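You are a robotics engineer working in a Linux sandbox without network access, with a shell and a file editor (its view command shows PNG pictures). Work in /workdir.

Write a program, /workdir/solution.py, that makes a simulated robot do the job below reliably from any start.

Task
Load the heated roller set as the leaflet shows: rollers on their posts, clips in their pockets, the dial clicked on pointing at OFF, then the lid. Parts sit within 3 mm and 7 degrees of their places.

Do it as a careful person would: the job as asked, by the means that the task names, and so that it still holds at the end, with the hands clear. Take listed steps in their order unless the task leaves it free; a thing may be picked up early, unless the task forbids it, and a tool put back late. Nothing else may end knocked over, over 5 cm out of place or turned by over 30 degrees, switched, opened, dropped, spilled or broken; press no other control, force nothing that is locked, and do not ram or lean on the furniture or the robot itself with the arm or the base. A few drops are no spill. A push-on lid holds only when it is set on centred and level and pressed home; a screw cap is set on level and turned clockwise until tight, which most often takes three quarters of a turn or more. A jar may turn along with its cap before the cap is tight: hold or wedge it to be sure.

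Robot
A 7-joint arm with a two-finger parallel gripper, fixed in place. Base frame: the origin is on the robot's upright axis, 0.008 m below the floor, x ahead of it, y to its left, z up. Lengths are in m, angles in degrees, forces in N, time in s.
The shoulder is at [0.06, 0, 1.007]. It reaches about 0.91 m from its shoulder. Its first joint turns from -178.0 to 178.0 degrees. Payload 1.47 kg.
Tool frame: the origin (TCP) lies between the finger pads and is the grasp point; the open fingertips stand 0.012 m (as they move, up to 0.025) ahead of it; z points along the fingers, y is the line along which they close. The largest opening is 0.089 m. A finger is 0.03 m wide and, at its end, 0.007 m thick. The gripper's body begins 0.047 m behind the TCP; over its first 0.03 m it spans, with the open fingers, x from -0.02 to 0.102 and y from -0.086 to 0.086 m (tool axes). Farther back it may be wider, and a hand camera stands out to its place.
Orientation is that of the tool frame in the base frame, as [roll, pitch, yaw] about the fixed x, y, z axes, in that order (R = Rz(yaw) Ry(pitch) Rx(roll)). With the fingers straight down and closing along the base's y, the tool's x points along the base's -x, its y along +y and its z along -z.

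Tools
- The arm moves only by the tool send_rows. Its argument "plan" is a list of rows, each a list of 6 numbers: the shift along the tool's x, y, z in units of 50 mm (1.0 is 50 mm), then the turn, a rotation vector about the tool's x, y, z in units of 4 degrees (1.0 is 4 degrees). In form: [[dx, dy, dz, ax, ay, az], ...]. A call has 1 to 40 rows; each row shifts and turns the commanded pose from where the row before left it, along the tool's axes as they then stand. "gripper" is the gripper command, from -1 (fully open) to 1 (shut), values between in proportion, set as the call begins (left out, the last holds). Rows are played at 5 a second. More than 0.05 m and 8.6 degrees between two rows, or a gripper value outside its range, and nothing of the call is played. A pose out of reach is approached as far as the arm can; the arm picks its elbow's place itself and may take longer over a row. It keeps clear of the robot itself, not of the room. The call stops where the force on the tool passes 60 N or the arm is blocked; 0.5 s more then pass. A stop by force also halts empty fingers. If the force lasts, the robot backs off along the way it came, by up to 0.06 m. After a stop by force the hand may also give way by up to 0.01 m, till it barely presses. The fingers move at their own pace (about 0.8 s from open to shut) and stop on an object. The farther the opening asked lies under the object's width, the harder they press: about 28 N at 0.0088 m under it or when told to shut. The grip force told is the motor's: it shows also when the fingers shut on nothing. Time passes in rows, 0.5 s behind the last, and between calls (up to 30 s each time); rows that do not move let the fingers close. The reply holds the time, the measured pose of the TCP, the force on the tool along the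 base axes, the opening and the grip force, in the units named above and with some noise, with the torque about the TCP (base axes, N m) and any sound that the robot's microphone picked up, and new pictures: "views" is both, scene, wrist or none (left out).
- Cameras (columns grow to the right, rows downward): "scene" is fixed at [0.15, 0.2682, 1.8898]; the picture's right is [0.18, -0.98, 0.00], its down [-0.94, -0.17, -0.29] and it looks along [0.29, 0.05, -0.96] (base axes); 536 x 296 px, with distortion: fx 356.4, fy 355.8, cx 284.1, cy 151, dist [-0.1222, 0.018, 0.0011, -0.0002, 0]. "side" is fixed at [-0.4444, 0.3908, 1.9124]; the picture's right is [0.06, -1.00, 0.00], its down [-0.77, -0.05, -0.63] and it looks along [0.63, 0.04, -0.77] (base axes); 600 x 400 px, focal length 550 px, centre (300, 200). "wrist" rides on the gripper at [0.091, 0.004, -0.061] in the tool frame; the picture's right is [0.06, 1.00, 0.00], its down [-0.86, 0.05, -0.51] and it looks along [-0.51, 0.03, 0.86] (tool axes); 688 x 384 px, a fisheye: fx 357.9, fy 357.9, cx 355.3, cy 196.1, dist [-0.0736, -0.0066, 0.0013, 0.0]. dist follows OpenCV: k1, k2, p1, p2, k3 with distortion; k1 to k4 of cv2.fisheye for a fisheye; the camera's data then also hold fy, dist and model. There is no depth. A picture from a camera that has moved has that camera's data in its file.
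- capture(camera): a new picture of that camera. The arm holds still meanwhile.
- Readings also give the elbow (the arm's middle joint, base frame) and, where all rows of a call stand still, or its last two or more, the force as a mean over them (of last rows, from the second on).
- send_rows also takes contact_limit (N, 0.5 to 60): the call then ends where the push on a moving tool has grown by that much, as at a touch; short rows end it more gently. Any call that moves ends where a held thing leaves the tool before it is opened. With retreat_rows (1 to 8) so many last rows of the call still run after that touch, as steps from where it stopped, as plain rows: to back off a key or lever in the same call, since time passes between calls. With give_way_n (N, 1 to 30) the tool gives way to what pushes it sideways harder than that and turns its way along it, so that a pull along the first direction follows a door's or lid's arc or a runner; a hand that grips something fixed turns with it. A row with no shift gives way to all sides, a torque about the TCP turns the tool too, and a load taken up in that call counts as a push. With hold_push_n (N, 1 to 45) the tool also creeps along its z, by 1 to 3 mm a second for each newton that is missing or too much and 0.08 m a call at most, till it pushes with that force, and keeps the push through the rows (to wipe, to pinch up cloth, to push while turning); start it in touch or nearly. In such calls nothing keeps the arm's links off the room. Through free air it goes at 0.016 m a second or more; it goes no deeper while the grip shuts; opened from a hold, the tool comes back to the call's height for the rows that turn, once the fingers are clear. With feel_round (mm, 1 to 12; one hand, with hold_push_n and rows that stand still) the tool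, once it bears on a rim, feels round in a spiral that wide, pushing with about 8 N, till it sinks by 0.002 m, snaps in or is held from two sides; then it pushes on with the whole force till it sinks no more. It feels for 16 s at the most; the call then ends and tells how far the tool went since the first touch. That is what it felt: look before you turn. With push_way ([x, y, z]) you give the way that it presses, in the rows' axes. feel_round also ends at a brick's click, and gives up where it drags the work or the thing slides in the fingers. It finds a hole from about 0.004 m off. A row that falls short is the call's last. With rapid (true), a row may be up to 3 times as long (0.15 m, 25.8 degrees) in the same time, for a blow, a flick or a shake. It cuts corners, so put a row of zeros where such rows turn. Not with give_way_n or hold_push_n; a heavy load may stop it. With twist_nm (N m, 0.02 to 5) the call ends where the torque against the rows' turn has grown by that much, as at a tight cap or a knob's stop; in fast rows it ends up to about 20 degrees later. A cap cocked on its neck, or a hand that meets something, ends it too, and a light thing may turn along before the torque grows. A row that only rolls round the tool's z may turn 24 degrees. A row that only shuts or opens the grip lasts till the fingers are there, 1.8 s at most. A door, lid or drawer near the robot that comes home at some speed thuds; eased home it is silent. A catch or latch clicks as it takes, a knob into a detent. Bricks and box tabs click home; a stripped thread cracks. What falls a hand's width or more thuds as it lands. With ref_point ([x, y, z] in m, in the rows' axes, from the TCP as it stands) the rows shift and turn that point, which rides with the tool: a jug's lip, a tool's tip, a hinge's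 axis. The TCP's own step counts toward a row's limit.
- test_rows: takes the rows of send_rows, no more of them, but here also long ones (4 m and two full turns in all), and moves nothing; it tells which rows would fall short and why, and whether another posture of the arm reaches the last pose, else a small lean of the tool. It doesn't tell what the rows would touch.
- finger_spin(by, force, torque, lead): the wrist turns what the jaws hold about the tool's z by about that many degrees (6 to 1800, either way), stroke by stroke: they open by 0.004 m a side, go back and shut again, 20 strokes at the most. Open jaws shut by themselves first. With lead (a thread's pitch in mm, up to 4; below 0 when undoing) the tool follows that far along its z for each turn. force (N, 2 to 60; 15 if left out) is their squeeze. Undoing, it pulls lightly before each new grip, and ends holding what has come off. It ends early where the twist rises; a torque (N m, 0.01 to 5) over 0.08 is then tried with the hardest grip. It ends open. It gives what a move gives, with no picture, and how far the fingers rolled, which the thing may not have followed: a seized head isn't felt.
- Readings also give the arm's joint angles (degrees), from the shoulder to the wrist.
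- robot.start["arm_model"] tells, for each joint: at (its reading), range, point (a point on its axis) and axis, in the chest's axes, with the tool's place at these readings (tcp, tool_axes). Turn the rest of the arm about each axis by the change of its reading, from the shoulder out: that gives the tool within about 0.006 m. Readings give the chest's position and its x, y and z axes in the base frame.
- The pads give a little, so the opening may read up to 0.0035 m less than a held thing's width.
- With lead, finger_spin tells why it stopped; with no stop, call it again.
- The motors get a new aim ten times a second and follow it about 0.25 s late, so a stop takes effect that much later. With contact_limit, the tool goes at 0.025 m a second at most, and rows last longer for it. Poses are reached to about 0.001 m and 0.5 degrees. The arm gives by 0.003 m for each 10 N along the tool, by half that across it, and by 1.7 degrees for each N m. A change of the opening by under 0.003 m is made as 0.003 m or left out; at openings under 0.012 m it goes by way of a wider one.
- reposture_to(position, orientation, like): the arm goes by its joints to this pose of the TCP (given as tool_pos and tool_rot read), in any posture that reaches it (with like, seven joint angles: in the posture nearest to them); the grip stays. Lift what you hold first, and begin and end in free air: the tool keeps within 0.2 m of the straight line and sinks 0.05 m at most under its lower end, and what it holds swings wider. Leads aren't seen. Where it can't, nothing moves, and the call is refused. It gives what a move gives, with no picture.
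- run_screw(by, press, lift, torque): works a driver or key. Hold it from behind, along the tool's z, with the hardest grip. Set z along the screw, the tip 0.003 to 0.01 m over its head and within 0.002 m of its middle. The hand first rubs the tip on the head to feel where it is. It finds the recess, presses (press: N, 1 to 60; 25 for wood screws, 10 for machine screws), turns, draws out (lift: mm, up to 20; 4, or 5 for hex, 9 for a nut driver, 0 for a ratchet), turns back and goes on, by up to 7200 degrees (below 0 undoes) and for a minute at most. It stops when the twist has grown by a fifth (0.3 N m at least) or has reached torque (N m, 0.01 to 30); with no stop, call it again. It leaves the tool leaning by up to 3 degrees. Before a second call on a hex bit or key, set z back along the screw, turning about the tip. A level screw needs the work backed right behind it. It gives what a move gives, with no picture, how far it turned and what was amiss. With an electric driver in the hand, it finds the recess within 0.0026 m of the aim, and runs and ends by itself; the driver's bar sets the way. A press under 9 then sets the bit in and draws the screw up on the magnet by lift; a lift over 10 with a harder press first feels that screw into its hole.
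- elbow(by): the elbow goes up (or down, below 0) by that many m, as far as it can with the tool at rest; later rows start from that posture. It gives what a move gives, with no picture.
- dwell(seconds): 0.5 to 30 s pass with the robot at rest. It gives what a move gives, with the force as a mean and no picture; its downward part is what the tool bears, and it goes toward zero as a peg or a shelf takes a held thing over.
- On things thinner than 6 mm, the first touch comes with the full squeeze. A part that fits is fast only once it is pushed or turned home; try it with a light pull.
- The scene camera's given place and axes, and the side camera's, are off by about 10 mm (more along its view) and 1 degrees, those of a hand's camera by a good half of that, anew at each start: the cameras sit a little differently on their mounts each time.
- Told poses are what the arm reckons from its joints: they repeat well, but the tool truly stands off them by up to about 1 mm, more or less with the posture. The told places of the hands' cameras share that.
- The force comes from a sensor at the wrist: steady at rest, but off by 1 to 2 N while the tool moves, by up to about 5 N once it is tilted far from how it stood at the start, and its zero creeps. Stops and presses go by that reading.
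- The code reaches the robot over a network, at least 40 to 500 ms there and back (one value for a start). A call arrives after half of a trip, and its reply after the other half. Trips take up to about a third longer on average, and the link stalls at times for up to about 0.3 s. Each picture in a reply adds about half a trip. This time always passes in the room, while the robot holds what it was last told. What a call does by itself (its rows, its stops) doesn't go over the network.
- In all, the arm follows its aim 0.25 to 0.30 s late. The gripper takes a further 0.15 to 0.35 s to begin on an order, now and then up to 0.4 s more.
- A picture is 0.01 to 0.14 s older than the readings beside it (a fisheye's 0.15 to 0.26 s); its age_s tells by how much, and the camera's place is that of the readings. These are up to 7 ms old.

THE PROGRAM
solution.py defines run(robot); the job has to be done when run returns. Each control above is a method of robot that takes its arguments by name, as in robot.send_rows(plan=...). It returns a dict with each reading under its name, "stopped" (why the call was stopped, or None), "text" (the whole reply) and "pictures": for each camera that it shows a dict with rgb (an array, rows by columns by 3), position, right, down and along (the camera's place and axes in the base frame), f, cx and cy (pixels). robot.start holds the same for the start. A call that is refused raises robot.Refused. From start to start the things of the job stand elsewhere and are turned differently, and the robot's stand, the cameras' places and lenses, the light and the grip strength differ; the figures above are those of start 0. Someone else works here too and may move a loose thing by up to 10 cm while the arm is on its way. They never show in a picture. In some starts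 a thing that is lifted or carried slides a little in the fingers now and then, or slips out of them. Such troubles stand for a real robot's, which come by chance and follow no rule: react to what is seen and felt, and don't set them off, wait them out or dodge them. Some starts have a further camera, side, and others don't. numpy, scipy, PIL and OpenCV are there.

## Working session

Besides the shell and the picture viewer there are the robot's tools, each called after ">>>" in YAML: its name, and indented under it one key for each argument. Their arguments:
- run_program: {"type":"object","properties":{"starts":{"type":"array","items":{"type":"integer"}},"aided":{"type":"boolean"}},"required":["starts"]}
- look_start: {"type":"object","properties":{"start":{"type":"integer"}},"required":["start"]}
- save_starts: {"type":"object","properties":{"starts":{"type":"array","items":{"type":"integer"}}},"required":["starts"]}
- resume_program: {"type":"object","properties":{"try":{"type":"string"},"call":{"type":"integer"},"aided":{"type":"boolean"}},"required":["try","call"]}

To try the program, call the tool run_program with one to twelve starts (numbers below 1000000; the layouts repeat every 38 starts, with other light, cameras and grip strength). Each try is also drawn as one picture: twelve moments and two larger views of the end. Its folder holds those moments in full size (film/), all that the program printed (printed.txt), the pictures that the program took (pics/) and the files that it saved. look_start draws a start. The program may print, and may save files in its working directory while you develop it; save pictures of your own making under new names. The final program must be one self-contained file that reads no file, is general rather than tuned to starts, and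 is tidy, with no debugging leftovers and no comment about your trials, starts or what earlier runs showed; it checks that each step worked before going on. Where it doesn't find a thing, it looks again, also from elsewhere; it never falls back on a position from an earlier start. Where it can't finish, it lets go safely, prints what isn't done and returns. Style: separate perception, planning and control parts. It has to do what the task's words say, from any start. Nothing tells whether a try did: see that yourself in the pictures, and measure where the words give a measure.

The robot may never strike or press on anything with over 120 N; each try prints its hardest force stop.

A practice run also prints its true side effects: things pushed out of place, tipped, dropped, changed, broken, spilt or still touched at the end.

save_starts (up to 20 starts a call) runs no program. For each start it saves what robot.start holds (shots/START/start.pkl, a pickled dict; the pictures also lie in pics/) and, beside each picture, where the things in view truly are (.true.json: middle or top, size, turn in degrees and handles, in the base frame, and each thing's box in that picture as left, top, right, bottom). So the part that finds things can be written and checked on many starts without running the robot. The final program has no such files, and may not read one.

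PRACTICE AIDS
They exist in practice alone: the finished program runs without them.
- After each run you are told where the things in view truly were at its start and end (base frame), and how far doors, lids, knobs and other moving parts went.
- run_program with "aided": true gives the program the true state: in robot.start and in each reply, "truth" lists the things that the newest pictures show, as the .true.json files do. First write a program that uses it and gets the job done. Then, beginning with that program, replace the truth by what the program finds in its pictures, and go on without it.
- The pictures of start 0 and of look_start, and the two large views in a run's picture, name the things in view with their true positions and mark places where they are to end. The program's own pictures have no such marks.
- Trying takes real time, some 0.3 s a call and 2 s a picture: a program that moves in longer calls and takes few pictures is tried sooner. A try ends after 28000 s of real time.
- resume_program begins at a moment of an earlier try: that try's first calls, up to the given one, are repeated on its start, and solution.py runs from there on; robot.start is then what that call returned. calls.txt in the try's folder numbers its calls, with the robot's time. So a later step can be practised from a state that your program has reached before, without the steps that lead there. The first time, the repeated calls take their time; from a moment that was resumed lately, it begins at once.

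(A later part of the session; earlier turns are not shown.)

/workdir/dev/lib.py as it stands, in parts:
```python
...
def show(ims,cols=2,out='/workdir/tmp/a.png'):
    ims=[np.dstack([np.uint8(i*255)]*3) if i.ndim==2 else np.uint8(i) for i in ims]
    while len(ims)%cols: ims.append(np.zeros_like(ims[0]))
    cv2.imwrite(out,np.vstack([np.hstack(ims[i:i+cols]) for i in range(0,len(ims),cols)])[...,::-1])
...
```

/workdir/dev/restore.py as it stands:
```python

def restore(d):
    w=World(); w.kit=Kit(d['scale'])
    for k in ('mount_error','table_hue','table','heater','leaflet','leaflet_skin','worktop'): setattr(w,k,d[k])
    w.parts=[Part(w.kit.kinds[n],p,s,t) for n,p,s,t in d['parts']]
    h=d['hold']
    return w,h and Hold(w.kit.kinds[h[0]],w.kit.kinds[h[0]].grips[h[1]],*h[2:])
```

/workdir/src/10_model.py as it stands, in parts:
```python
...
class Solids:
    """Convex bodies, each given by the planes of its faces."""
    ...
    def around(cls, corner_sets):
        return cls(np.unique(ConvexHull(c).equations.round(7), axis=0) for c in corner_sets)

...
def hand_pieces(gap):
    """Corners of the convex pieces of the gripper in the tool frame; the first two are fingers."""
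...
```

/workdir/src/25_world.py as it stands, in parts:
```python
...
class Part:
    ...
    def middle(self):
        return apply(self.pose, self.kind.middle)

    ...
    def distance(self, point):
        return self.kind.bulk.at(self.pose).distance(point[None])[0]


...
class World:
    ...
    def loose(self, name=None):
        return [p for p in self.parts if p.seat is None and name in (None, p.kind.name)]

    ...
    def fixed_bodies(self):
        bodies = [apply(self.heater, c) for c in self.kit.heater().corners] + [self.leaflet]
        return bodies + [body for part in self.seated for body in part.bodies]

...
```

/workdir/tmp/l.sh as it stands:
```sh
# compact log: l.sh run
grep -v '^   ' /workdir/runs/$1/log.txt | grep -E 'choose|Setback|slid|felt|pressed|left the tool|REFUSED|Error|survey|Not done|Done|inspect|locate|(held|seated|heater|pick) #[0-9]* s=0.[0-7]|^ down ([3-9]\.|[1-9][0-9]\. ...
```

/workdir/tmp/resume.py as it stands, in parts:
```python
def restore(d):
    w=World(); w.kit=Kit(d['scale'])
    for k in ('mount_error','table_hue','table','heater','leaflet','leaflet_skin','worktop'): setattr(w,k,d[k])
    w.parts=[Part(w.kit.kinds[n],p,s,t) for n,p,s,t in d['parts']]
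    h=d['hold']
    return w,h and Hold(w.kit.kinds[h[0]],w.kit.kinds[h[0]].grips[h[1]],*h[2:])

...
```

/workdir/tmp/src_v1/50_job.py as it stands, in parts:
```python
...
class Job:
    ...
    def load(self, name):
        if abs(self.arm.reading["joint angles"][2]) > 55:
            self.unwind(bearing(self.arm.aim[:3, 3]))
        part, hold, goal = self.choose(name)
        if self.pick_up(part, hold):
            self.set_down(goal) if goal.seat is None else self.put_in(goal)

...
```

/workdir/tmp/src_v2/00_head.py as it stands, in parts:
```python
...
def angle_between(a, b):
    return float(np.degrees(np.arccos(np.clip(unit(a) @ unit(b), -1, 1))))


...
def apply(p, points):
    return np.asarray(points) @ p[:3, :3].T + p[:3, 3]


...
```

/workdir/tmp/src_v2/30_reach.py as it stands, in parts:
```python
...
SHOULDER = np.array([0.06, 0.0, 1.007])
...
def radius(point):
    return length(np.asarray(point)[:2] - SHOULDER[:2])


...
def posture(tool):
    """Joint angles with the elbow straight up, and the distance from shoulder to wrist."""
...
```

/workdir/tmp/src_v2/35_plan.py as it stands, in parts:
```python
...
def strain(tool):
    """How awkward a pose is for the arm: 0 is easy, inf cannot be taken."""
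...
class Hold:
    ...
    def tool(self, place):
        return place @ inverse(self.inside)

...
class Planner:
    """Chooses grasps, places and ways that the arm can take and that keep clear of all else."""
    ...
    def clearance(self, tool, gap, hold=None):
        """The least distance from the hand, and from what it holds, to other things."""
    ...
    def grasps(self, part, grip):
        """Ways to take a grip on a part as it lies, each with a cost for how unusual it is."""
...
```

>>> run_program:
  starts: [0,13,39,51,117,119,120,121,122,123,124,125]

```text
start 0: the program ran to its end; ended at 622 s after 353 calls; force stops 0; side effects: none; picture: runs/020_start0/film.png
truly, at the start (base frame, m): roller heater middle [0.468, 0.372, 0.793], turned -27.0 degrees; large heated roller middle [0.259, 0.411, 0.779], turned -37.0 degrees; large heated roller middle [0.331, 0.506, 0.779], turned 177.0 degrees; large heated roller middle [0.564, 0.085, 0.779], turned 116.0 degrees; large heated roller middle [0.367, 0.6, 0.779], turned -159.0 degrees; medium heated roller middle [0.619, 0.096, 0.779], turned -65.0 degrees; medium heated roller middle [0.313, 0.253, 0.779], turned -37.0 degrees; medium heated roller middle [0.247, 0.503, 0.779], turned -171.0 degrees; medium heated roller middle [0.717, 0.219, 0.779], turned -96.0 degrees; small heated roller middle [0.558, 0.168, 0.779], turned -78.0 degrees; small heated roller middle [0.169, 0.383, 0.779], turned -33.0 degrees; small heated roller middle [0.46, 0.205, 0.779], turned -42.0 degrees; small heated roller middle [0.627, 0.255, 0.779], turned 61.0 degrees; white roller clip middle [0.111, 0.434, 0.766], turned -72.0 degrees; white roller clip middle [0.167, 0.501,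 0.766], turned -78.0 degrees; white roller clip middle [0.241, 0.624, 0.766], turned 176.0 degrees
truly, at the end (base frame, m): roller heater middle [0.468, 0.371, 0.793], turned -27.0 degrees; large heated roller middle [0.401, 0.478, 0.824], turned -82.0 degrees; large heated roller middle [0.541, 0.408, 0.824], turned 74.0 degrees; large heated roller middle [0.494, 0.431, 0.824], turned 119.0 degrees; large heated roller middle [0.447, 0.455, 0.824], turned -175.0 degrees; medium heated roller middle [0.379, 0.435, 0.824], turned -26.0 degrees; medium heated roller middle [0.425, 0.411, 0.824], turned -34.0 degrees; medium heated roller middle [0.472, 0.387, 0.824], turned 144.0 degrees; medium heated roller middle [0.518, 0.363, 0.824], turned -77.0 degrees; small heated roller middle [0.405, 0.372, 0.824], turned -51.0 degrees; small heated roller middle [0.359, 0.395, 0.824], turned -60.0 degrees; small heated roller middle [0.499, 0.325, 0.824], turned -39.0 degrees; small heated roller middle [0.452, 0.348, 0.824], turned 80.0 degrees; white roller clip middle [0.593, 0.388, 0.811], turned 153.0 degrees; white roller clip middle [0.579, 0.357, 0.811], turned 153.0 degrees; white roller clip middle [0.548, 0.297, 0.811], turned 153.0 degrees
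survey [0.4682 0.3709 0.7485] -26.8 0.9872 18 []
Done: the set is loaded and closed.
 cpu 18

start 13: the program ran to its end; ended at 773 s after 368 calls; force stops 0; side effects: none; picture: runs/020_start13/film.png
truly, at the start (base frame, m): roller heater middle [0.591, 0.27, 0.787], turned 118.0 degrees; large heated roller middle [0.529, 0.054, 0.774], turned -35.0 degrees; large heated roller middle [0.568, -0.043, 0.774], turned -87.0 degrees; large heated roller middle [0.351, 0.322, 0.774], turned -139.0 degrees; large heated roller middle [0.65, 0.002, 0.774], turned -15.0 degrees; medium heated roller middle [0.373, 0.416, 0.774], turned -160.0 degrees; medium heated roller middle [0.504, 0.012, 0.774], turned -52.0 degrees; medium heated roller middle [0.483, 0.511, 0.774], turned -84.0 degrees; medium heated roller middle [0.759, 0.045, 0.774], turned 10.0 degrees; small heated roller middle [0.652, 0.073, 0.774], turned -175.0 degrees; small heated roller middle [0.293, 0.413, 0.774], turned -145.0 degrees; small heated roller middle [0.386, 0.271, 0.774], turned -55.0 degrees; small heated roller middle [0.501, 0.442, 0.774], turned 76.0 degrees; white roller clip middle [0.201, 0.532, 0.762], turned -46.0 degrees; white roller clip middle [0.268, 0.466, 0.762], turned -54.0 degrees; white roller clip middle [0.323, 0.476, 0.762], turned -26.0 degrees
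truly, at the end (base frame, m): roller heater middle [0.591, 0.27, 0.787], turned 118.0 degrees; large heated roller middle [0.561, 0.194, 0.816], turned -81.0 degrees; large heated roller middle [0.585, 0.15, 0.816], turned -58.0 degrees; large heated roller middle [0.515, 0.281, 0.816], turned -111.0 degrees; large heated roller middle [0.538, 0.237, 0.816], turned 12.0 degrees; medium heated roller middle [0.58, 0.26, 0.816], turned 178.0 degrees; medium heated roller middle [0.602, 0.216, 0.816], turned -38.0 degrees; medium heated roller middle [0.556, 0.303, 0.816], turned -101.0 degrees; medium heated roller middle [0.626, 0.172, 0.816], turned 24.0 degrees; small heated roller middle [0.639, 0.235, 0.816], turned -162.0 degrees; small heated roller middle [0.592, 0.323, 0.816], turned 167.0 degrees; small heated roller middle [0.662, 0.191, 0.816], turned -72.0 degrees; small heated roller middle [0.615, 0.279, 0.816], turned 59.0 degrees; white roller clip middle [0.513, 0.34, 0.804], turned -62.0 degrees; white roller clip middle [0.568, 0.37, 0.804], turned -62.0 degrees; white roller clip middle [0.541, 0.355, 0.804], turned 118.0 degrees
survey [0.5907 0.269  0.7447] 118.2 0.9348 18 []
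Done: the set is loaded and closed.
 cpu 19

start 39: the program ran to its end; ended at 805 s after 437 calls; force stops 0; side effects: none; picture: runs/020_start39/film.png
truly, at the start (base frame, m): roller heater middle [0.655, 0.197, 0.791], turned -36.0 degrees; large heated roller middle [0.605, 0.47, 0.778], turned -147.0 degrees; large heated roller middle [0.404, 0.337, 0.778], turned -22.0 degrees; large heated roller middle [0.635, 0.002, 0.778], turned 173.0 degrees; large heated roller middle [0.686, -0.038, 0.778], turned -61.0 degrees; medium heated roller middle [0.558, 0.068, 0.778], turned 117.0 degrees; medium heated roller middle [0.746, -0.028, 0.778], turned -55.0 degrees; medium heated roller middle [0.781, 0.023, 0.778], turned -90.0 degrees; medium heated roller middle [0.517, 0.448, 0.778], turned -3.0 degrees; small heated roller middle [0.519, 0.391, 0.778], turned -89.0 degrees; small heated roller middle [0.601, 0.39, 0.778], turned -89.0 degrees; small heated roller middle [0.883, 0.138, 0.778], turned 13.0 degrees; small heated roller middle [0.466, 0.18, 0.778], turned -126.0 degrees; white roller clip middle [0.354, 0.395, 0.766], turned 165.0 degrees; white roller clip middle [0.304, 0.44, 0.766], turned -51.0 degrees; white roller clip middle [0.463, 0.483, 0.766], turned 97.0 degrees
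truly, at the end (base frame, m): roller heater middle [0.655, 0.197, 0.791], turned -36.0 degrees; large heated roller middle [0.728, 0.22, 0.82], turned -169.0 degrees; large heated roller middle [0.688, 0.25, 0.82], turned -59.0 degrees; large heated roller middle [0.608, 0.308, 0.82], turned -178.0 degrees; large heated roller middle [0.648, 0.279, 0.82], turned -38.0 degrees; medium heated roller middle [0.581, 0.27, 0.82], turned 131.0 degrees; medium heated roller middle [0.661, 0.212, 0.82], turned -32.0 degrees; medium heated roller middle [0.621, 0.242, 0.82], turned -68.0 degrees; medium heated roller middle [0.7, 0.183, 0.82], turned -32.0 degrees; small heated roller middle [0.636, 0.179, 0.82], turned -112.0 degrees; small heated roller middle [0.676, 0.15, 0.82], turned -124.0 degrees; small heated roller middle [0.556, 0.238, 0.82], turned 50.0 degrees; small heated roller middle [0.596, 0.208, 0.82], turned -136.0 degrees; white roller clip middle [0.756, 0.167, 0.808], turned 144.0 degrees; white roller clip middle [0.736, 0.141, 0.808], turned 144.0 degrees; white roller clip middle [0.718, 0.116, 0.808], turned -36.0 degrees
survey [0.6553 0.1983 0.7487] -36.5 0.9348 18 []
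Setback: the part slipped out of the fingers
Setback: the clip part does not lie as it seemed to
Done: the set is loaded and closed.
 cpu 27

start 51: the program crashed; ended at 2694 s after 900 calls; force stops 0; side effects: hr dial is still touched; picture: runs/020_start51/film.png
truly, at the start (base frame, m): roller heater middle [0.591, 0.27, 0.787], turned 118.0 degrees; large heated roller middle [0.529, 0.054, 0.774], turned -35.0 degrees; large heated roller middle [0.568, -0.043, 0.774], turned -87.0 degrees; large heated roller middle [0.351, 0.322, 0.774], turned -139.0 degrees; large heated roller middle [0.65, 0.002, 0.774], turned -15.0 degrees; medium heated roller middle [0.373, 0.416, 0.774], turned -160.0 degrees; medium heated roller middle [0.504, 0.012, 0.774], turned -52.0 degrees; medium heated roller middle [0.483, 0.511, 0.774], turned -84.0 degrees; medium heated roller middle [0.759, 0.045, 0.774], turned 10.0 degrees; small heated roller middle [0.652, 0.073, 0.774], turned -175.0 degrees; small heated roller middle [0.293, 0.413, 0.774], turned -145.0 degrees; small heated roller middle [0.386, 0.271, 0.774], turned -55.0 degrees; small heated roller middle [0.501, 0.442, 0.774], turned 76.0 degrees; white roller clip middle [0.201, 0.532, 0.762], turned -46.0 degrees; white roller clip middle [0.268, 0.466, 0.762], turned -54.0 degrees; white roller clip middle [0.323, 0.476, 0.762], turned -26.0 degrees
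truly, at the end (base frame, m): roller heater middle [0.591, 0.27, 0.787], turned 118.0 degrees; large heated roller middle [0.585, 0.151, 0.816], turned -82.0 degrees; large heated roller middle [0.515, 0.281, 0.816], turned -43.0 degrees; large heated roller middle [0.538, 0.238, 0.816], turned 150.0 degrees; large heated roller middle [0.561, 0.194, 0.816], turned 9.0 degrees; medium heated roller middle [0.626, 0.172, 0.816], turned 165.0 degrees; medium heated roller middle [0.556, 0.303, 0.816], turned -20.0 degrees; medium heated roller middle [0.58, 0.26, 0.816], turned -110.0 degrees; medium heated roller middle [0.603, 0.216, 0.816], turned 28.0 degrees; small heated roller middle [0.639, 0.235, 0.816], turned -162.0 degrees; small heated roller middle [0.592, 0.322, 0.816], turned -164.0 degrees; small heated roller middle [0.662, 0.192, 0.816], turned -86.0 degrees; small heated roller middle [0.616, 0.279, 0.816], turned 60.0 degrees; white roller clip middle [0.512, 0.34, 0.804], turned -62.0 degrees; white roller clip middle [0.569, 0.371, 0.804], turned -61.0 degrees; white roller clip middle [0.54, 0.355, 0.804], turned 118.0 degrees
survey [0.5891 0.2699 0.7434] 118.2 0.933 18 []
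Setback: the part slipped out of the fingers
Traceback (most recent call last):
SystemError: dev call cap
 cpu 816
Traceback (most recent call last):
  File "solution.py", line 2281, in run
    try: _run(_REC)
         ~~~~^^^^^^
  File "solution.py", line 2247, in run
    job.work()
    ~~~~~~~~^^
  File "solution.py", line 2221, in work
    self.step()
    ~~~~~~~~~^^
  File "solution.py", line 2311, in _step2
    print(f' step s{_REC.n:04d} cpu={_time.process_time():.0f}',self.due()); return _step(self)
                                                                                    ~~~~~^^^^^^
  File "solution.py", line 2204, in step
    self.handler.deliver()
    ~~~~~~~~~~~~~~~~~~~~^^
  File "solution.py", line 1914, in deliver
    self.set_down()
    ~~~~~~~~~~~~~^^
  File "solution.py", line 1925, in set_down
    if not arm.glide(hold.tool(shifted(goal.place, 0.003 * Z)), 0.004, contact_limit=4):
           ~~~~~~~~~^^^^^^^^^^^^^^^^^^^^^^^^^^^^^^^^^^^^^^^^^^^^^^^^^^^^^^^^^^^^^^^^^^^
  File "solution.py", line 1789, in glide
    return self.send(interpolate(self.aim, target, pace) + [target] * settle, **options)
           ~~~~~~~~~^^^^^^^^^^^^^^^^^^^^^^^^^^^^^^^^^^^^^^^^^^^^^^^^^^^^^^^^^^^^^^^^^^^^
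  File "solution.py", line 1771, in send
    self.reading = self.robot.send_rows(plan=np.round(rows, 6).tolist(), **options)
                   ~~~~~~~~~~~~~~~~~~~~^^^^^^^^^^^^^^^^^^^^^^^^^^^^^^^^^^^^^^^^^^^^
  File "solution.py", line 2259, in call
    if s.n>900: raise SystemError('dev call cap')
                ^^^^^^^^^^^^^^^^^^^^^^^^^^^^^^^^^
SystemError: dev call cap

start 117: the program ran to its end; ended at 823 s after 407 calls; force stops 0; side effects: none; picture: runs/020_start117/film.png
truly, at the start (base frame, m): roller heater middle [0.491, 0.236, 0.779], turned -40.0 degrees; large heated roller middle [0.417, 0.098, 0.766], turned -51.0 degrees; large heated roller middle [0.366, 0.419, 0.766], turned 65.0 degrees; large heated roller middle [0.669, 0.188, 0.766], turned -64.0 degrees; large heated roller middle [0.608, 0.054, 0.766], turned -121.0 degrees; medium heated roller middle [0.464, 0.038, 0.766], turned -173.0 degrees; medium heated roller middle [0.254, 0.395, 0.766], turned -2.0 degrees; medium heated roller middle [0.34, 0.2, 0.766], turned -76.0 degrees; medium heated roller middle [0.697, 0.067, 0.766], turned -72.0 degrees; small heated roller middle [0.359, 0.527, 0.766], turned 34.0 degrees; small heated roller middle [0.574, 0.009, 0.766], turned -72.0 degrees; small heated roller middle [0.442, 0.42, 0.766], turned -24.0 degrees; small heated roller middle [0.301, 0.345, 0.766], turned -168.0 degrees; white roller clip middle [0.199, 0.443, 0.754], turned -132.0 degrees; white roller clip middle [0.155, 0.494, 0.754], turned 52.0 degrees; white roller clip middle [0.365, 0.594, 0.754], turned 64.0 degrees
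truly, at the end (base frame, m): roller heater middle [0.491, 0.236, 0.779], turned -40.0 degrees; large heated roller middle [0.453, 0.349, 0.808], turned -64.0 degrees; large heated roller middle [0.528, 0.285, 0.808], turned 11.0 degrees; large heated roller middle [0.491, 0.317, 0.808], turned -2.0 degrees; large heated roller middle [0.566, 0.253, 0.808], turned -93.0 degrees; medium heated roller middle [0.423, 0.314, 0.808], turned -138.0 degrees; medium heated roller middle [0.498, 0.25, 0.808], turned -40.0 degrees; medium heated roller middle [0.461, 0.282, 0.808], turned -89.0 degrees; medium heated roller middle [0.535, 0.218, 0.808], turned -51.0 degrees; small heated roller middle [0.434, 0.251, 0.808], turned 9.0 degrees; small heated roller middle [0.396, 0.283, 0.808], turned -39.0 degrees; small heated roller middle [0.509, 0.187, 0.808], turned -112.0 degrees; small heated roller middle [0.471, 0.219, 0.808], turned 165.0 degrees; white roller clip middle [0.589, 0.199, 0.796], turned 139.0 degrees; white roller clip middle [0.568, 0.175, 0.796], turned -40.0 degrees; white roller clip middle [0.548, 0.15, 0.796], turned -40.0 degrees
survey [0.4891 0.2371 0.7377] -41.1 0.9376 18 []
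Setback: the large part does not lie as it seemed to
Setback: the clip part cannot be lined up with a seat as it is held
Setback: the clip part does not show in its seat
Done: the set is loaded and closed.
 cpu 21

start 119: the program ran to its end; ended at 786 s after 367 calls; force stops 0; side effects: none; picture: runs/020_start119/film.png
truly, at the start (base frame, m): roller heater middle [0.531, 0.376, 0.778], turned -142.0 degrees; large heated roller middle [0.389, 0.45, 0.764], turned 140.0 degrees; large heated roller middle [0.691, 0.166, 0.764], turned -44.0 degrees; large heated roller middle [0.634, 0.206, 0.764], turned 103.0 degrees; large heated roller middle [0.766, 0.327, 0.764], turned 127.0 degrees; medium heated roller middle [0.291, 0.417, 0.764], turned -41.0 degrees; medium heated roller middle [0.39, 0.573, 0.764], turned 51.0 degrees; medium heated roller middle [0.331, 0.334, 0.764], turned -66.0 degrees; medium heated roller middle [0.51, 0.188, 0.764], turned -164.0 degrees; small heated roller middle [0.62, 0.098, 0.764], turned 36.0 degrees; small heated roller middle [0.543, 0.086, 0.764], turned -39.0 degrees; small heated roller middle [0.312, 0.477, 0.764], turned 133.0 degrees; small heated roller middle [0.448, 0.49, 0.764], turned 98.0 degrees; white roller clip middle [0.227, 0.442, 0.751], turned 80.0 degrees; white roller clip middle [0.227, 0.512, 0.751], turned 176.0 degrees; white roller clip middle [0.294, 0.531, 0.751], turned -37.0 degrees
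truly, at the end (base frame, m): roller heater middle [0.531, 0.376, 0.778], turned -142.0 degrees; large heated roller middle [0.659, 0.39, 0.809], turned 84.0 degrees; large heated roller middle [0.574, 0.326, 0.809], turned -21.0 degrees; large heated roller middle [0.532, 0.293, 0.809], turned 109.0 degrees; large heated roller middle [0.617, 0.358, 0.809], turned 135.0 degrees; medium heated roller middle [0.587, 0.398, 0.809], turned -27.0 degrees; medium heated roller middle [0.544, 0.366, 0.809], turned 57.0 degrees; medium heated roller middle [0.629, 0.43, 0.809], turned -76.0 degrees; medium heated roller middle [0.502, 0.334, 0.809], turned -109.0 degrees; small heated roller middle [0.517, 0.401, 0.809], turned 57.0 degrees; small heated roller middle [0.601, 0.466, 0.809], turned -16.0 degrees; small heated roller middle [0.475, 0.368, 0.809], turned 108.0 degrees; small heated roller middle [0.559, 0.433, 0.809], turned 111.0 degrees; white roller clip middle [0.491, 0.254, 0.796], turned 37.0 degrees; white roller clip middle [0.428, 0.335, 0.796], turned -142.0 degrees; white roller clip middle [0.469, 0.281, 0.796], turned -143.0 degrees
survey [0.5319 0.3747 0.7321] -142.6 1.0054 18 []
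Setback: the part slipped out of the fingers
Done: the set is loaded and closed.
 cpu 23

start 120: the program ran to its end; ended at 1145 s after 503 calls; force stops 0; side effects: none; picture: runs/020_start120/film.png
truly, at the start (base frame, m): roller heater middle [0.551, 0.347, 0.783], turned 127.0 degrees; large heated roller middle [0.488, 0.633, 0.77], turned -115.0 degrees; large heated roller middle [0.651, 0.105, 0.77], turned -86.0 degrees; large heated roller middle [0.436, 0.496, 0.77], turned -43.0 degrees; large heated roller middle [0.259, 0.484, 0.77], turned -35.0 degrees; medium heated roller middle [0.43, 0.162, 0.77], turned -148.0 degrees; medium heated roller middle [0.469, 0.188, 0.77], turned 177.0 degrees; medium heated roller middle [0.295, 0.448, 0.77], turned 162.0 degrees; medium heated roller middle [0.534, 0.095, 0.77], turned -109.0 degrees; small heated roller middle [0.727, 0.146, 0.77], turned -58.0 degrees; small heated roller middle [0.61, 0.182, 0.77], turned 38.0 degrees; small heated roller middle [0.444, 0.561, 0.77], turned 46.0 degrees; small heated roller middle [0.364, 0.382, 0.77], turned -40.0 degrees; white roller clip middle [0.219, 0.529, 0.757], turned -47.0 degrees; white roller clip middle [0.387, 0.568, 0.757], turned -43.0 degrees; white roller clip middle [0.246, 0.671, 0.757], turned -90.0 degrees
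truly, at the end (base frame, m): roller heater middle [0.551, 0.347, 0.783], turned 127.0 degrees; large heated roller middle [0.504, 0.307, 0.812], turned -167.0 degrees; large heated roller middle [0.564, 0.228, 0.812], turned -79.0 degrees; large heated roller middle [0.534, 0.267, 0.812], turned -177.0 degrees; large heated roller middle [0.474, 0.346, 0.812], turned -46.0 degrees; medium heated roller middle [0.601, 0.256, 0.812], turned -149.0 degrees; medium heated roller middle [0.512, 0.374, 0.812], turned -169.0 degrees; medium heated roller middle [0.542, 0.335, 0.812], turned 134.0 degrees; medium heated roller middle [0.571, 0.295, 0.812], turned -87.0 degrees; small heated roller middle [0.574, 0.359, 0.812], turned 10.0 degrees; small heated roller middle [0.623, 0.128, 0.77], turned -126.0 degrees; small heated roller middle [0.604, 0.32, 0.812], turned 43.0 degrees; small heated roller middle [0.545, 0.399, 0.812], turned -52.0 degrees; white roller clip middle [0.219, 0.529, 0.757], turned -47.0 degrees; white roller clip middle [0.387, 0.568, 0.757], turned -43.0 degrees; white roller clip middle [0.246, 0.671, 0.757], turned -90.0 degrees
survey [0.5517 0.3473 0.7401] 127.1 0.9313 18 []
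Setback: the large part does not lie as it seemed to
Setback: the part slipped out of the fingers
Setback: no small part was found that the hand can take
Setback: the small part did not go into its seat
Setback: the small part did not go into its seat
Setback: the small part did not go into its seat
Setback: the small part did not go into its seat
Setback: the small part did not go into its seat
Setback: the small part did not go into its seat
Not done: 1 x small, 4 x clip, 1 x dial, 1 x lid, the dial's click
 cpu 62

start 121: the program ran to its end; ended at 550 s after 245 calls; force stops 0; side effects: none; picture: runs/020_start121/film.png
truly, at the start (base frame, m): roller heater middle [0.518, 0.156, 0.78], turned -55.0 degrees; large heated roller middle [0.388, 0.316, 0.767], turned -96.0 degrees; large heated roller middle [0.246, 0.274, 0.767], turned -102.0 degrees; large heated roller middle [0.772, 0.044, 0.767], turned 44.0 degrees; large heated roller middle [0.679, 0.043, 0.767], turned -49.0 degrees; medium heated roller middle [0.34, 0.387, 0.767], turned -84.0 degrees; medium heated roller middle [0.465, 0.34, 0.767], turned -20.0 degrees; medium heated roller middle [0.296, 0.217, 0.767], turned -27.0 degrees; medium heated roller middle [0.798, 0.159, 0.767], turned -4.0 degrees; small heated roller middle [0.584, -0.063, 0.767], turned 142.0 degrees; small heated roller middle [0.611, -0.126, 0.767], turned 76.0 degrees; small heated roller middle [0.697, -0.027, 0.767], turned -38.0 degrees; small heated roller middle [0.296, 0.316, 0.767], turned -5.0 degrees; white roller clip middle [0.164, 0.434, 0.754], turned -47.0 degrees; white roller clip middle [0.189, 0.344, 0.754], turned 150.0 degrees; white roller clip middle [0.392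, 0.374, 0.754], turned -119.0 degrees
truly, at the end (base frame, m): roller heater middle [0.518, 0.156, 0.78], turned -55.0 degrees; large heated roller middle [0.596, 0.154, 0.809], turned -168.0 degrees; large heated roller middle [0.539, 0.236, 0.809], turned -175.0 degrees; large heated roller middle [0.567, 0.195, 0.809], turned 62.0 degrees; large heated roller middle [0.51, 0.277, 0.809], turned -9.0 degrees; medium heated roller middle [0.529, 0.168, 0.809], turned -115.0 degrees; medium heated roller middle [0.558, 0.127, 0.809], turned -106.0 degrees; medium heated roller middle [0.472, 0.25, 0.809], turned -39.0 degrees; medium heated roller middle [0.798, 0.159, 0.767], turned -4.0 degrees; small heated roller middle [0.584, -0.063, 0.767], turned 142.0 degrees; small heated roller middle [0.611, -0.126, 0.767], turned 76.0 degrees; small heated roller middle [0.697, -0.027, 0.767], turned -38.0 degrees; small heated roller middle [0.296, 0.316, 0.767], turned -5.0 degrees; white roller clip middle [0.164, 0.434, 0.754], turned -47.0 degrees; white roller clip middle [0.189, 0.344, 0.754], turned 150.0 degrees; white roller clip middle [0.392, 0.374, 0.754], turned -119.0 degrees
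survey [0.5189 0.1561 0.7378] -56.1 0.9377 18 []
Setback: the large part does not lie as it seemed to
Setback: no medium part was found that the hand can take
Setback: no medium part was found that the hand can take
Setback: no medium part was found that the hand can take
Setback: no medium part was found that the hand can take
Setback: no medium part was found that the hand can take
Setback: no medium part was found that the hand can take
Setback: no medium part was found that the hand can take
Setback: no medium part was found that the hand can take
Not done: 1 x medium, 4 x small, 4 x clip, 1 x dial, 1 x lid, the dial's click
 cpu 71

start 122: the program ran to its end; ended at 769 s after 384 calls; force stops 0; side effects: none; picture: runs/020_start122/film.png
truly, at the start (base frame, m): roller heater middle [0.479, 0.295, 0.786], turned -44.0 degrees; large heated roller middle [0.282, 0.434, 0.773], turned 138.0 degrees; large heated roller middle [0.327, 0.414, 0.773], turned -35.0 degrees; large heated roller middle [0.408, 0.486, 0.773], turned 126.0 degrees; large heated roller middle [0.592, 0.07, 0.773], turned -18.0 degrees; medium heated roller middle [0.385, 0.133, 0.773], turned 9.0 degrees; medium heated roller middle [0.461, 0.106, 0.773], turned -45.0 degrees; medium heated roller middle [0.199, 0.405, 0.773], turned 48.0 degrees; medium heated roller middle [0.702, 0.154, 0.773], turned -32.0 degrees; small heated roller middle [0.25, 0.351, 0.773], turned -122.0 degrees; small heated roller middle [0.467, 0.048, 0.773], turned 130.0 degrees; small heated roller middle [0.602, 0.186, 0.773], turned 148.0 degrees; small heated roller middle [0.204, 0.342, 0.773], turned -127.0 degrees; white roller clip middle [0.139, 0.446, 0.761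], turned -17.0 degrees; white roller clip middle [0.295, 0.481, 0.761], turned -13.0 degrees; white roller clip middle [0.224, 0.493, 0.761], turned -22.0 degrees
truly, at the end (base frame, m): roller heater middle [0.479, 0.295, 0.786], turned -44.0 degrees; large heated roller middle [0.448, 0.41, 0.815], turned 164.0 degrees; large heated roller middle [0.519, 0.341, 0.815], turned -34.0 degrees; large heated roller middle [0.484, 0.376, 0.815], turned 96.0 degrees; large heated roller middle [0.554, 0.306, 0.815], turned 2.0 degrees; medium heated roller middle [0.486, 0.308, 0.815], turned 24.0 degrees; medium heated roller middle [0.416, 0.377, 0.815], turned -14.0 degrees; medium heated roller middle [0.451, 0.342, 0.815], turned 21.0 degrees; medium heated roller middle [0.522, 0.273, 0.815], turned -10.0 degrees; small heated roller middle [0.388, 0.347, 0.815], turned -121.0 degrees; small heated roller middle [0.423, 0.313, 0.815], turned 167.0 degrees; small heated roller middle [0.458, 0.279, 0.815], turned -136.0 degrees; small heated roller middle [0.493, 0.244, 0.815], turned -172.0 degrees; white roller clip middle [0.596, 0.274, 0.803], turned 136.0 degrees; white roller clip middle [0.551, 0.228, 0.803], turned -44.0 degrees; white roller clip middle [0.574, 0.25, 0.803], turned 136.0 degrees
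survey [0.4788 0.2942 0.743 ] -44.3 0.9283 18 []
Setback: the large part does not lie as it seemed to
Setback: the clip part does not lie as it seemed to
Done: the set is loaded and closed.
 cpu 18

start 123: the program crashed; ended at 2007 s after 900 calls; force stops 0; side effects: hr large1 is still touched; picture: runs/020_start123/film.png
truly, at the start (base frame, m): roller heater middle [0.373, 0.329, 0.777], turned -113.0 degrees; large heated roller middle [0.213, 0.347, 0.763], turned -37.0 degrees; large heated roller middle [0.07, 0.349, 0.763], turned 50.0 degrees; large heated roller middle [0.491, 0.086, 0.763], turned 138.0 degrees; large heated roller middle [0.123, 0.315, 0.763], turned 45.0 degrees; medium heated roller middle [0.169, 0.457, 0.763], turned -76.0 degrees; medium heated roller middle [0.558, 0.237, 0.763], turned -25.0 degrees; medium heated roller middle [0.586, 0.168, 0.763], turned -154.0 degrees; medium heated roller middle [0.678, 0.283, 0.763], turned -29.0 degrees; small heated roller middle [0.249, 0.484, 0.763], turned -16.0 degrees; small heated roller middle [0.247, 0.546, 0.763], turned 94.0 degrees; small heated roller middle [0.491, 0.247, 0.763], turned -1.0 degrees; small heated roller middle [0.466, 0.137, 0.763], turned -40.0 degrees; white roller clip middle [-0.007, 0.391, 0.75], turned -74.0 degrees; white roller clip middle [0.047, 0.408, 0.75], turned -27.0 degrees; white roller clip middle [0.113, 0.471, 0.75], turned -15.0 degrees
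truly, at the end (base frame, m): roller heater middle [0.373, 0.329, 0.777], turned -113.0 degrees; large heated roller middle [0.433, 0.307, 0.806], turned -69.0 degrees; large heated roller middle [0.181, 0.38, 0.753], turned -18.0 degrees; large heated roller middle [0.413, 0.26, 0.806], turned -166.0 degrees; large heated roller middle [0.454, 0.354, 0.806], turned 6.0 degrees; medium heated roller middle [0.123, 0.579, 0.746], turned 139.0 degrees; medium heated roller middle [0.558, 0.237, 0.763], turned -25.0 degrees; medium heated roller middle [0.586, 0.168, 0.763], turned -154.0 degrees; medium heated roller middle [0.678, 0.283, 0.763], turned -29.0 degrees; small heated roller middle [0.254, 0.481, 0.763], turned -23.0 degrees; small heated roller middle [0.279, 0.568, 0.763], turned -127.0 degrees; small heated roller middle [0.491, 0.247, 0.763], turned -1.0 degrees; small heated roller middle [0.466, 0.137, 0.763], turned -40.0 degrees; white roller clip middle [-0.007, 0.391, 0.75], turned -74.0 degrees; white roller clip middle [0.047, 0.408, 0.75], turned -27.0 degrees; white roller clip middle [0.113, 0.471, 0.75], turned -15.0 degrees
survey [0.3731 0.3286 0.732 ] -113.1 0.9625 18 []
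Setback: the part slipped out of the fingers
Setback: the part slipped out of the fingers
Setback: the part slipped out of the fingers
Setback: the part slipped out of the fingers
Setback: the part slipped out of the fingers
Setback: the part slipped out of the fingers
Setback: the large part did not stay as it was set down
Traceback (most recent call last):
SystemError: dev call cap
 cpu 129
Traceback (most recent call last):
  File "solution.py", line 2281, in run
    try: _run(_REC)
         ~~~~^^^^^^
  File "solution.py", line 2247, in run
    job.work()
    ~~~~~~~~^^
  File "solution.py", line 2221, in work
    self.step()
    ~~~~~~~~~^^
  File "solution.py", line 2311, in _step2
    print(f' step s{_REC.n:04d} cpu={_time.process_time():.0f}',self.due()); return _step(self)
                                                                                    ~~~~~^^^^^^
  File "solution.py", line 2204, in step
    self.handler.deliver()
    ~~~~~~~~~~~~~~~~~~~~^^
  File "solution.py", line 1914, in deliver
    self.set_down()
    ~~~~~~~~~~~~~^^
  File "solution.py", line 1926, in set_down
    arm.glide(hold.tool(shifted(goal.place, -0.015 * Z)), 0.001, contact_limit=3)
    ~~~~~~~~~^^^^^^^^^^^^^^^^^^^^^^^^^^^^^^^^^^^^^^^^^^^^^^^^^^^^^^^^^^^^^^^^^^^^
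  File "solution.py", line 1789, in glide
    return self.send(interpolate(self.aim, target, pace) + [target] * settle, **options)
           ~~~~~~~~~^^^^^^^^^^^^^^^^^^^^^^^^^^^^^^^^^^^^^^^^^^^^^^^^^^^^^^^^^^^^^^^^^^^^
  File "solution.py", line 1771, in send
    self.reading = self.robot.send_rows(plan=np.round(rows, 6).tolist(), **options)
                   ~~~~~~~~~~~~~~~~~~~~^^^^^^^^^^^^^^^^^^^^^^^^^^^^^^^^^^^^^^^^^^^^
  File "solution.py", line 2259, in call
    if s.n>900: raise SystemError('dev call cap')
                ^^^^^^^^^^^^^^^^^^^^^^^^^^^^^^^^^
SystemError: dev call cap

start 124: the program ran to its end; ended at 888 s after 403 calls; force stops 0; side effects: none; picture: runs/020_start124/film.png
truly, at the start (base frame, m): roller heater middle [0.316, 0.287, 0.778], turned -32.0 degrees; large heated roller middle [0.355, 0.469, 0.764], turned -144.0 degrees; large heated roller middle [0.111, 0.45, 0.764], turned 162.0 degrees; large heated roller middle [0.496, 0.192, 0.764], turned -55.0 degrees; large heated roller middle [0.587, 0.051, 0.764], turned 70.0 degrees; medium heated roller middle [0.537, 0.157, 0.764], turned 8.0 degrees; medium heated roller middle [0.145, 0.393, 0.764], turned 41.0 degrees; medium heated roller middle [0.069, 0.368, 0.764], turned -92.0 degrees; medium heated roller middle [0.188, 0.559, 0.764], turned 51.0 degrees; small heated roller middle [0.575, 0.3, 0.764], turned -9.0 degrees; small heated roller middle [0.436, 0.094, 0.764], turned -59.0 degrees; small heated roller middle [0.555, 0.199, 0.764], turned -43.0 degrees; small heated roller middle [0.127, 0.331, 0.764], turned -67.0 degrees; white roller clip middle [0.018, 0.405, 0.751], turned 109.0 degrees; white roller clip middle [0.159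, 0.511, 0.751], turned -6.0 degrees; white roller clip middle [0.037, 0.585, 0.751], turned 13.0 degrees
truly, at the end (base frame, m): roller heater middle [0.316, 0.287, 0.778], turned -32.0 degrees; large heated roller middle [0.348, 0.345, 0.81], turned -88.0 degrees; large heated roller middle [0.303, 0.374, 0.81], turned 171.0 degrees; large heated roller middle [0.393, 0.317, 0.81], turned -26.0 degrees; large heated roller middle [0.257, 0.402, 0.81], turned 131.0 degrees; medium heated roller middle [0.321, 0.302, 0.81], turned 22.0 degrees; medium heated roller middle [0.23, 0.359, 0.81], turned 28.0 degrees; medium heated roller middle [0.366, 0.274, 0.81], turned -133.0 degrees; medium heated roller middle [0.276, 0.331, 0.81], turned 33.0 degrees; small heated roller middle [0.252, 0.293, 0.81], turned 18.0 degrees; small heated roller middle [0.343, 0.237, 0.81], turned -30.0 degrees; small heated roller middle [0.207, 0.322, 0.81], turned -1.0 degrees; small heated roller middle [0.297, 0.264, 0.81], turned -145.0 degrees; white roller clip middle [0.446, 0.291, 0.796], turned -32.0 degrees; white roller clip middle [0.427, 0.261, 0.796], turned -32.0 degrees; white roller clip middle [0.408, 0.232, 0.796], turned -32.0 degrees
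survey [0.3152 0.2859 0.7321] -32.1 1.008 18 []
Setback: the lid part does not lie as it seemed to
Setback: the lid part does not lie as it seemed to
Done: the set is loaded and closed.
 cpu 24

start 125: the program ran to its end; ended at 711 s after 368 calls; force stops 0; side effects: none; picture: runs/020_start125/film.png
truly, at the start (base frame, m): roller heater middle [0.45, 0.29, 0.779], turned -136.0 degrees; large heated roller middle [0.225, 0.458, 0.765], turned -107.0 degrees; large heated roller middle [0.29, 0.377, 0.765], turned 79.0 degrees; large heated roller middle [0.547, 0.019, 0.765], turned -51.0 degrees; large heated roller middle [0.579, 0.07, 0.765], turned 23.0 degrees; medium heated roller middle [0.451, 0.078, 0.765], turned -97.0 degrees; medium heated roller middle [0.136, 0.375, 0.765], turned 75.0 degrees; medium heated roller middle [0.287, 0.459, 0.765], turned -23.0 degrees; medium heated roller middle [0.596, 0.159, 0.765], turned -36.0 degrees; small heated roller middle [0.315, 0.545, 0.765], turned 168.0 degrees; small heated roller middle [0.565, 0.114, 0.765], turned 105.0 degrees; small heated roller middle [0.508, 0.131, 0.765], turned -150.0 degrees; small heated roller middle [0.285, 0.52, 0.765], turned -32.0 degrees; white roller clip middle [0.123, 0.438, 0.753], turned -26.0 degrees; white roller clip middle [0.172, 0.512, 0.753], turned -77.0 degrees; white roller clip middle [0.134, 0.495, 0.753], turned 97.0 degrees
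truly, at the end (base frame, m): roller heater middle [0.449, 0.289, 0.779], turned -136.0 degrees; large heated roller middle [0.495, 0.246, 0.808], turned -148.0 degrees; large heated roller middle [0.459, 0.211, 0.808], turned 40.0 degrees; large heated roller middle [0.569, 0.316, 0.808], turned -23.0 degrees; large heated roller middle [0.532, 0.281, 0.808], turned -15.0 degrees; medium heated roller middle [0.499, 0.316, 0.808], turned -111.0 degrees; medium heated roller middle [0.535, 0.351, 0.808], turned -17.0 degrees; medium heated roller middle [0.426, 0.246, 0.808], turned -101.0 degrees; medium heated roller middle [0.463, 0.28, 0.808], turned -52.0 degrees; small heated roller middle [0.397, 0.276, 0.808], turned 120.0 degrees; small heated roller middle [0.47, 0.347, 0.808], turned 88.0 degrees; small heated roller middle [0.507, 0.381, 0.808], turned -76.0 degrees; small heated roller middle [0.434, 0.312, 0.808], turned -111.0 degrees; white roller clip middle [0.356, 0.241, 0.796], turned -136.0 degrees; white roller clip middle [0.379, 0.218, 0.796], turned -136.0 degrees; white roller clip middle [0.402, 0.194, 0.796], turned 43.0 degrees
survey [0.4499 0.2892 0.7343] -136.7 0.9571 18 []
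Setback: no clip part was found that the hand can take
Setback: no clip part was found that the hand can take
Setback: no clip part was found that the hand can take
Setback: no clip part was found that the hand can take
Setback: no clip part was found that the hand can take
Setback: no clip part was found that the hand can take
Setback: no clip part was found that the hand can take
Setback: no clip part was found that the hand can take
Not done: 1 x clip, 1 x dial, 1 x lid, the dial's click
 cpu 49
```

```bash
cd /workdir && sh tmp/l.sh 020_start121 120 | head -30; grep ' part' runs/020_start121/log.txt | grep medium | head -4; echo; sh tmp/l.sh 020_start125 120| sed -n 13,34p;  grep '^ part clip' runs/020_start125/log.txt
```

```text
survey [0.5189 0.1561 0.7378] -56.1 0.9377 18 []
 choose large 1.01 [0.77 0.04 0.77] True
 choose large 0.03 [0.68 0.04 0.77] True
 pick #45 s=0.00 d=[0. 0. 0.] e=[0. 0. 0.]
Setback: the large part does not lie as it seemed to
 inspect [0.6807 0.0438 0.7578] 0.13
 locate large [0.76 0.02 0.77] [-0.  0.  1.] 1.03
 choose large 1.03 [0.76 0.02 0.77] True
 choose large 0.22 [0.39 0.32 0.77] True
 choose large 0.21 [0.25 0.28 0.77] True
 choose medium 0.3 [0.47 0.34 0.77] True
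 choose medium 0.01 [0.34 0.39 0.77] True
 choose medium 0.0 [0.3  0.22 0.77] True
Setback: no medium part was found that the hand can take
 inspect [0.8    0.156  0.7578] 0.13
 locate medium [0.8  0.16 0.77] [0. 0. 1.] 0.97
Setback: no medium part was found that the hand can take
 inspect [0.7976 0.1583 0.7578] 0.13
 locate medium [0.8  0.16 0.77] [-0. -0.  1.] 1.01
Setback: no medium part was found that the hand can take
 inspect [0.7977 0.1583 0.7578] 0.13
 locate medium [0.8  0.16 0.77] [ 0. -0.  1.] 0.99
Setback: no medium part was found that the hand can take
 inspect [0.798  0.1583 0.7578] 0.13
 locate medium [0.8  0.16 0.77] [0. 0. 1.] 1.0
Setback: no medium part was found that the hand can take
 inspect [0.7978 0.1582 0.7578] 0.13
 locate medium [0.8  0.16 0.77] [ 0. -0.  1.] 0.98
Setback: no medium part was found that the hand can take
 inspect [0.7978 0.1583 0.7578] 0.13
 part medium [0.4681 0.3403 0.7673] 0.53 True
 part medium [0.2991 0.2202 0.7673] 0.33 True
 part medium [0.3439 0.3896 0.7673] 0.48 True
 part medium [0.7975 0.1554 0.7673] 0.75 True

 choose small 0.23 [0.51 0.13 0.76] True
 choose clip 1.99 [0.12 0.44 0.75] True
 choose clip 4.07 [0.17 0.51 0.75] True
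 choose clip 0.54 [0.13 0.5  0.75] True
Setback: no clip part was found that the hand can take
 inspect [0.356  0.6495 0.7543] 0.13
 locate clip [0.42 0.58 0.83] [ 0.04 -0.08 -1.  ] 0.25
Setback: no clip part was found that the hand can take
 inspect [0.3487 0.6464 0.7543] 0.13
 locate clip [0.42 0.58 0.83] [-0.98 -0.14  0.1 ] 0.25
Setback: no clip part was found that the hand can take
 inspect [0.3488 0.6466 0.7543] 0.13
 locate clip [0.42 0.58 0.83] [-0.98 -0.21 -0.02] 0.24
Setback: no clip part was found that the hand can take
 heater #317 s=0.78 d=[ 0.27 -0.39  0.27] e=[ 0.02 -0.09 -0.04]
 inspect [0.3482 0.6464 0.7543] 0.13
 locate clip [0.42 0.59 0.83] [0.01 0.52 0.86] 0.18
Setback: no clip part was found that the hand can take
 inspect [0.3487 0.6466 0.7543] 0.13
 locate clip [0.42 0.59 0.82] [-0.02  0.01 -1.  ] 0.23
Setback: no clip part was found that the hand can take
 inspect [0.3481 0.6469 0.7543] 0.13
 part clip [0.1728 0.5148 0.7518] 0.53 True
 part clip [0.3486 0.6464 0.7518] 0.71 True
 part clip [0.1222 0.4422 0.7518] 0.45 True
 part clip [0.1313 0.4947 0.7518] 0.5 True
```

```bash
cd /workdir && cat >> dev/lib.py <<'E'

def state(run,n):
    d=glob.glob(f'/workdir/runs/{run}')[0]; D=pickle.load(open(f'{d}/s{n:04d}.pkl','rb')); return (*restore(D),D)
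def plan_view(w,c,half=.3,tools=(),size=600):
    im=np.full((size,size,3),255,np.uint8); f=lambda p:((np.asarray(p)[...,:2]-c[:2])*(1,-1)/half*size/2+size/2).round().astype(np.int32)
    cv2.polylines(im,[f(w.worktop)],True,(0,160,0))
    col=dict(large=(200,180,0),medium=(0,100,255),small=(255,80,160),clip=(120,120,120),dial=(0,0,0),lid=(0,120,120))
    for b in w.fixed_bodies(): cv2.polylines(im,[cv2.convexHull(f(b))],True,(0,0,0))
    for p in w.parts:
        for b in p.bodies: cv2.polylines(im,[cv2.convexHull(f(b))],True,col[p.kind.name],2)
    for r in (.6,.7,.8): cv2.circle(im,tuple(map(int,f(SHOULDER))),int(r/half*size/2),(220,220,220))
    for t,g in tools:
        for b in hand_pieces(g): cv2.polylines(im,[cv2.convexHull(f(apply(t,b)))],True,(255,0,0))
    return im
E
grep ' step' runs/020_start121/log.txt | sed -n 16,22p; grep ' step' runs/020_start125/log.txt | sed -n 30,35p; python tmp/f.py 2 1 020_start121:8 020_start121:10 020_start121:12 020_start125:6 020_start125:8 020_start125:4
```

```text
 step s0143 cpu=18 medium
 step s0149 cpu=19 medium
 step s0160 cpu=19 medium
 step s0160 cpu=24 medium
 step s0171 cpu=26 medium
 step s0173 cpu=31 medium
 step s0183 cpu=33 medium
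 step s0255 cpu=16 clip
 step s0261 cpu=16 clip
 step s0274 cpu=17 clip
 step s0274 cpu=17 clip
 step s0288 cpu=21 clip
 step s0289 cpu=22 clip
```

View /workdir/tmp/a.png

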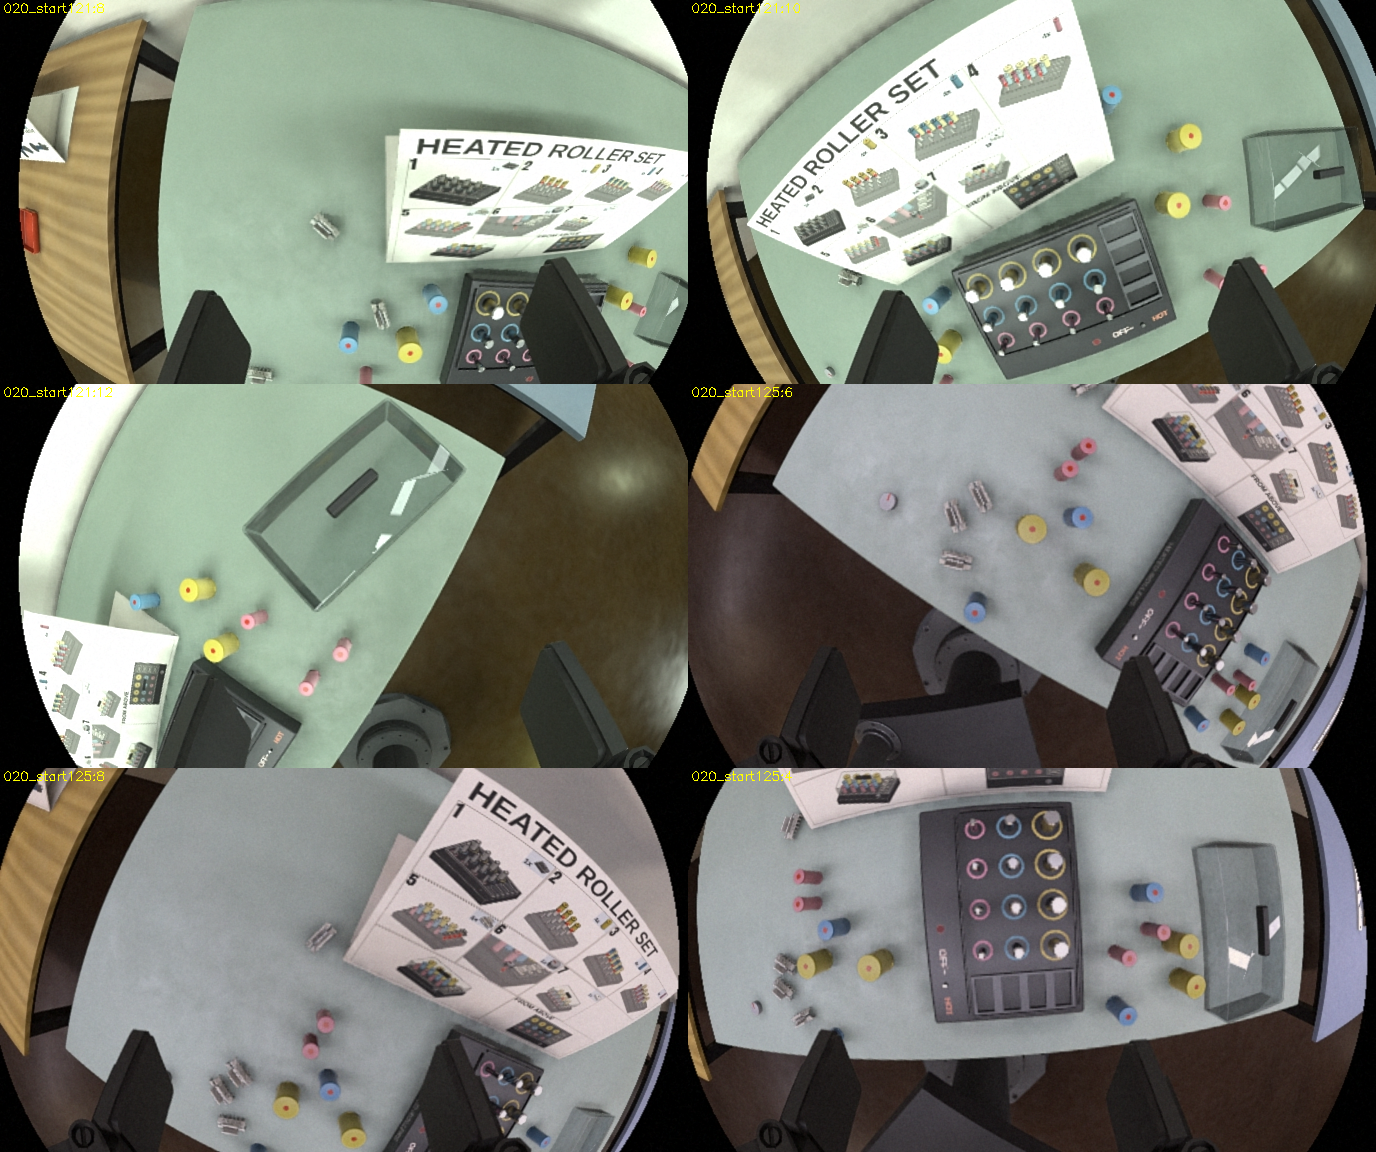

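```bash
cd /workdir && cat > tmp/t4.py <<'E'
exec(open('/workdir/dev/lib.py').read())
ims=[]
for run,n,name in (('020_start121',160,'medium'),('020_start125',274,'clip')):
    w,h,D=state(run,n); p=w.loose(name)[0]; P=Planner(w,p.kind,p); res=[]
    print(run,p.middle,radius(p.middle),'leaflet dist',Solids.around([w.leaflet]).distance(p.middle[None]))
    for gi,g in enumerate(p.kind.grips):
        for c,hold in P.grasps(p,g):
            t=hold.tool(p.pose); hold.play=.007
            res.append((P.clearance(t,hold.pick_gap),posture(t)[1],gi,angle_between(t[:3,2],-Z),strain(t),t,hold.pick_gap,posture(t)[0]))
    ok=sorted([r for r in res if r[4]<np.inf],key=lambda r:-r[0]); 
    for r in ok[:3]: print('  reach ok',np.array(r[:5]),r[7].round())
    far=sorted([r for r in res if r[0]>.0015],key=lambda r:r[1])
    for r in far[:3]: print('  clear',np.array(r[:5]),r[7].round())
    ims.append(plan_view(w,p.middle,.3,[r[5:7] for r in ok[:1]]))
show(ims)
E
python tmp/t4.py
```

```text
Traceback (most recent call last):
  File "/workdir/tmp/t4.py", line 4, in <module>
    w,h,D=state(run,n); p=w.loose(name)[0]; P=Planner(w,p.kind,p); res=[]
                          ~~~~~~~~~~~~~^^^
IndexError: list index out of range
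```

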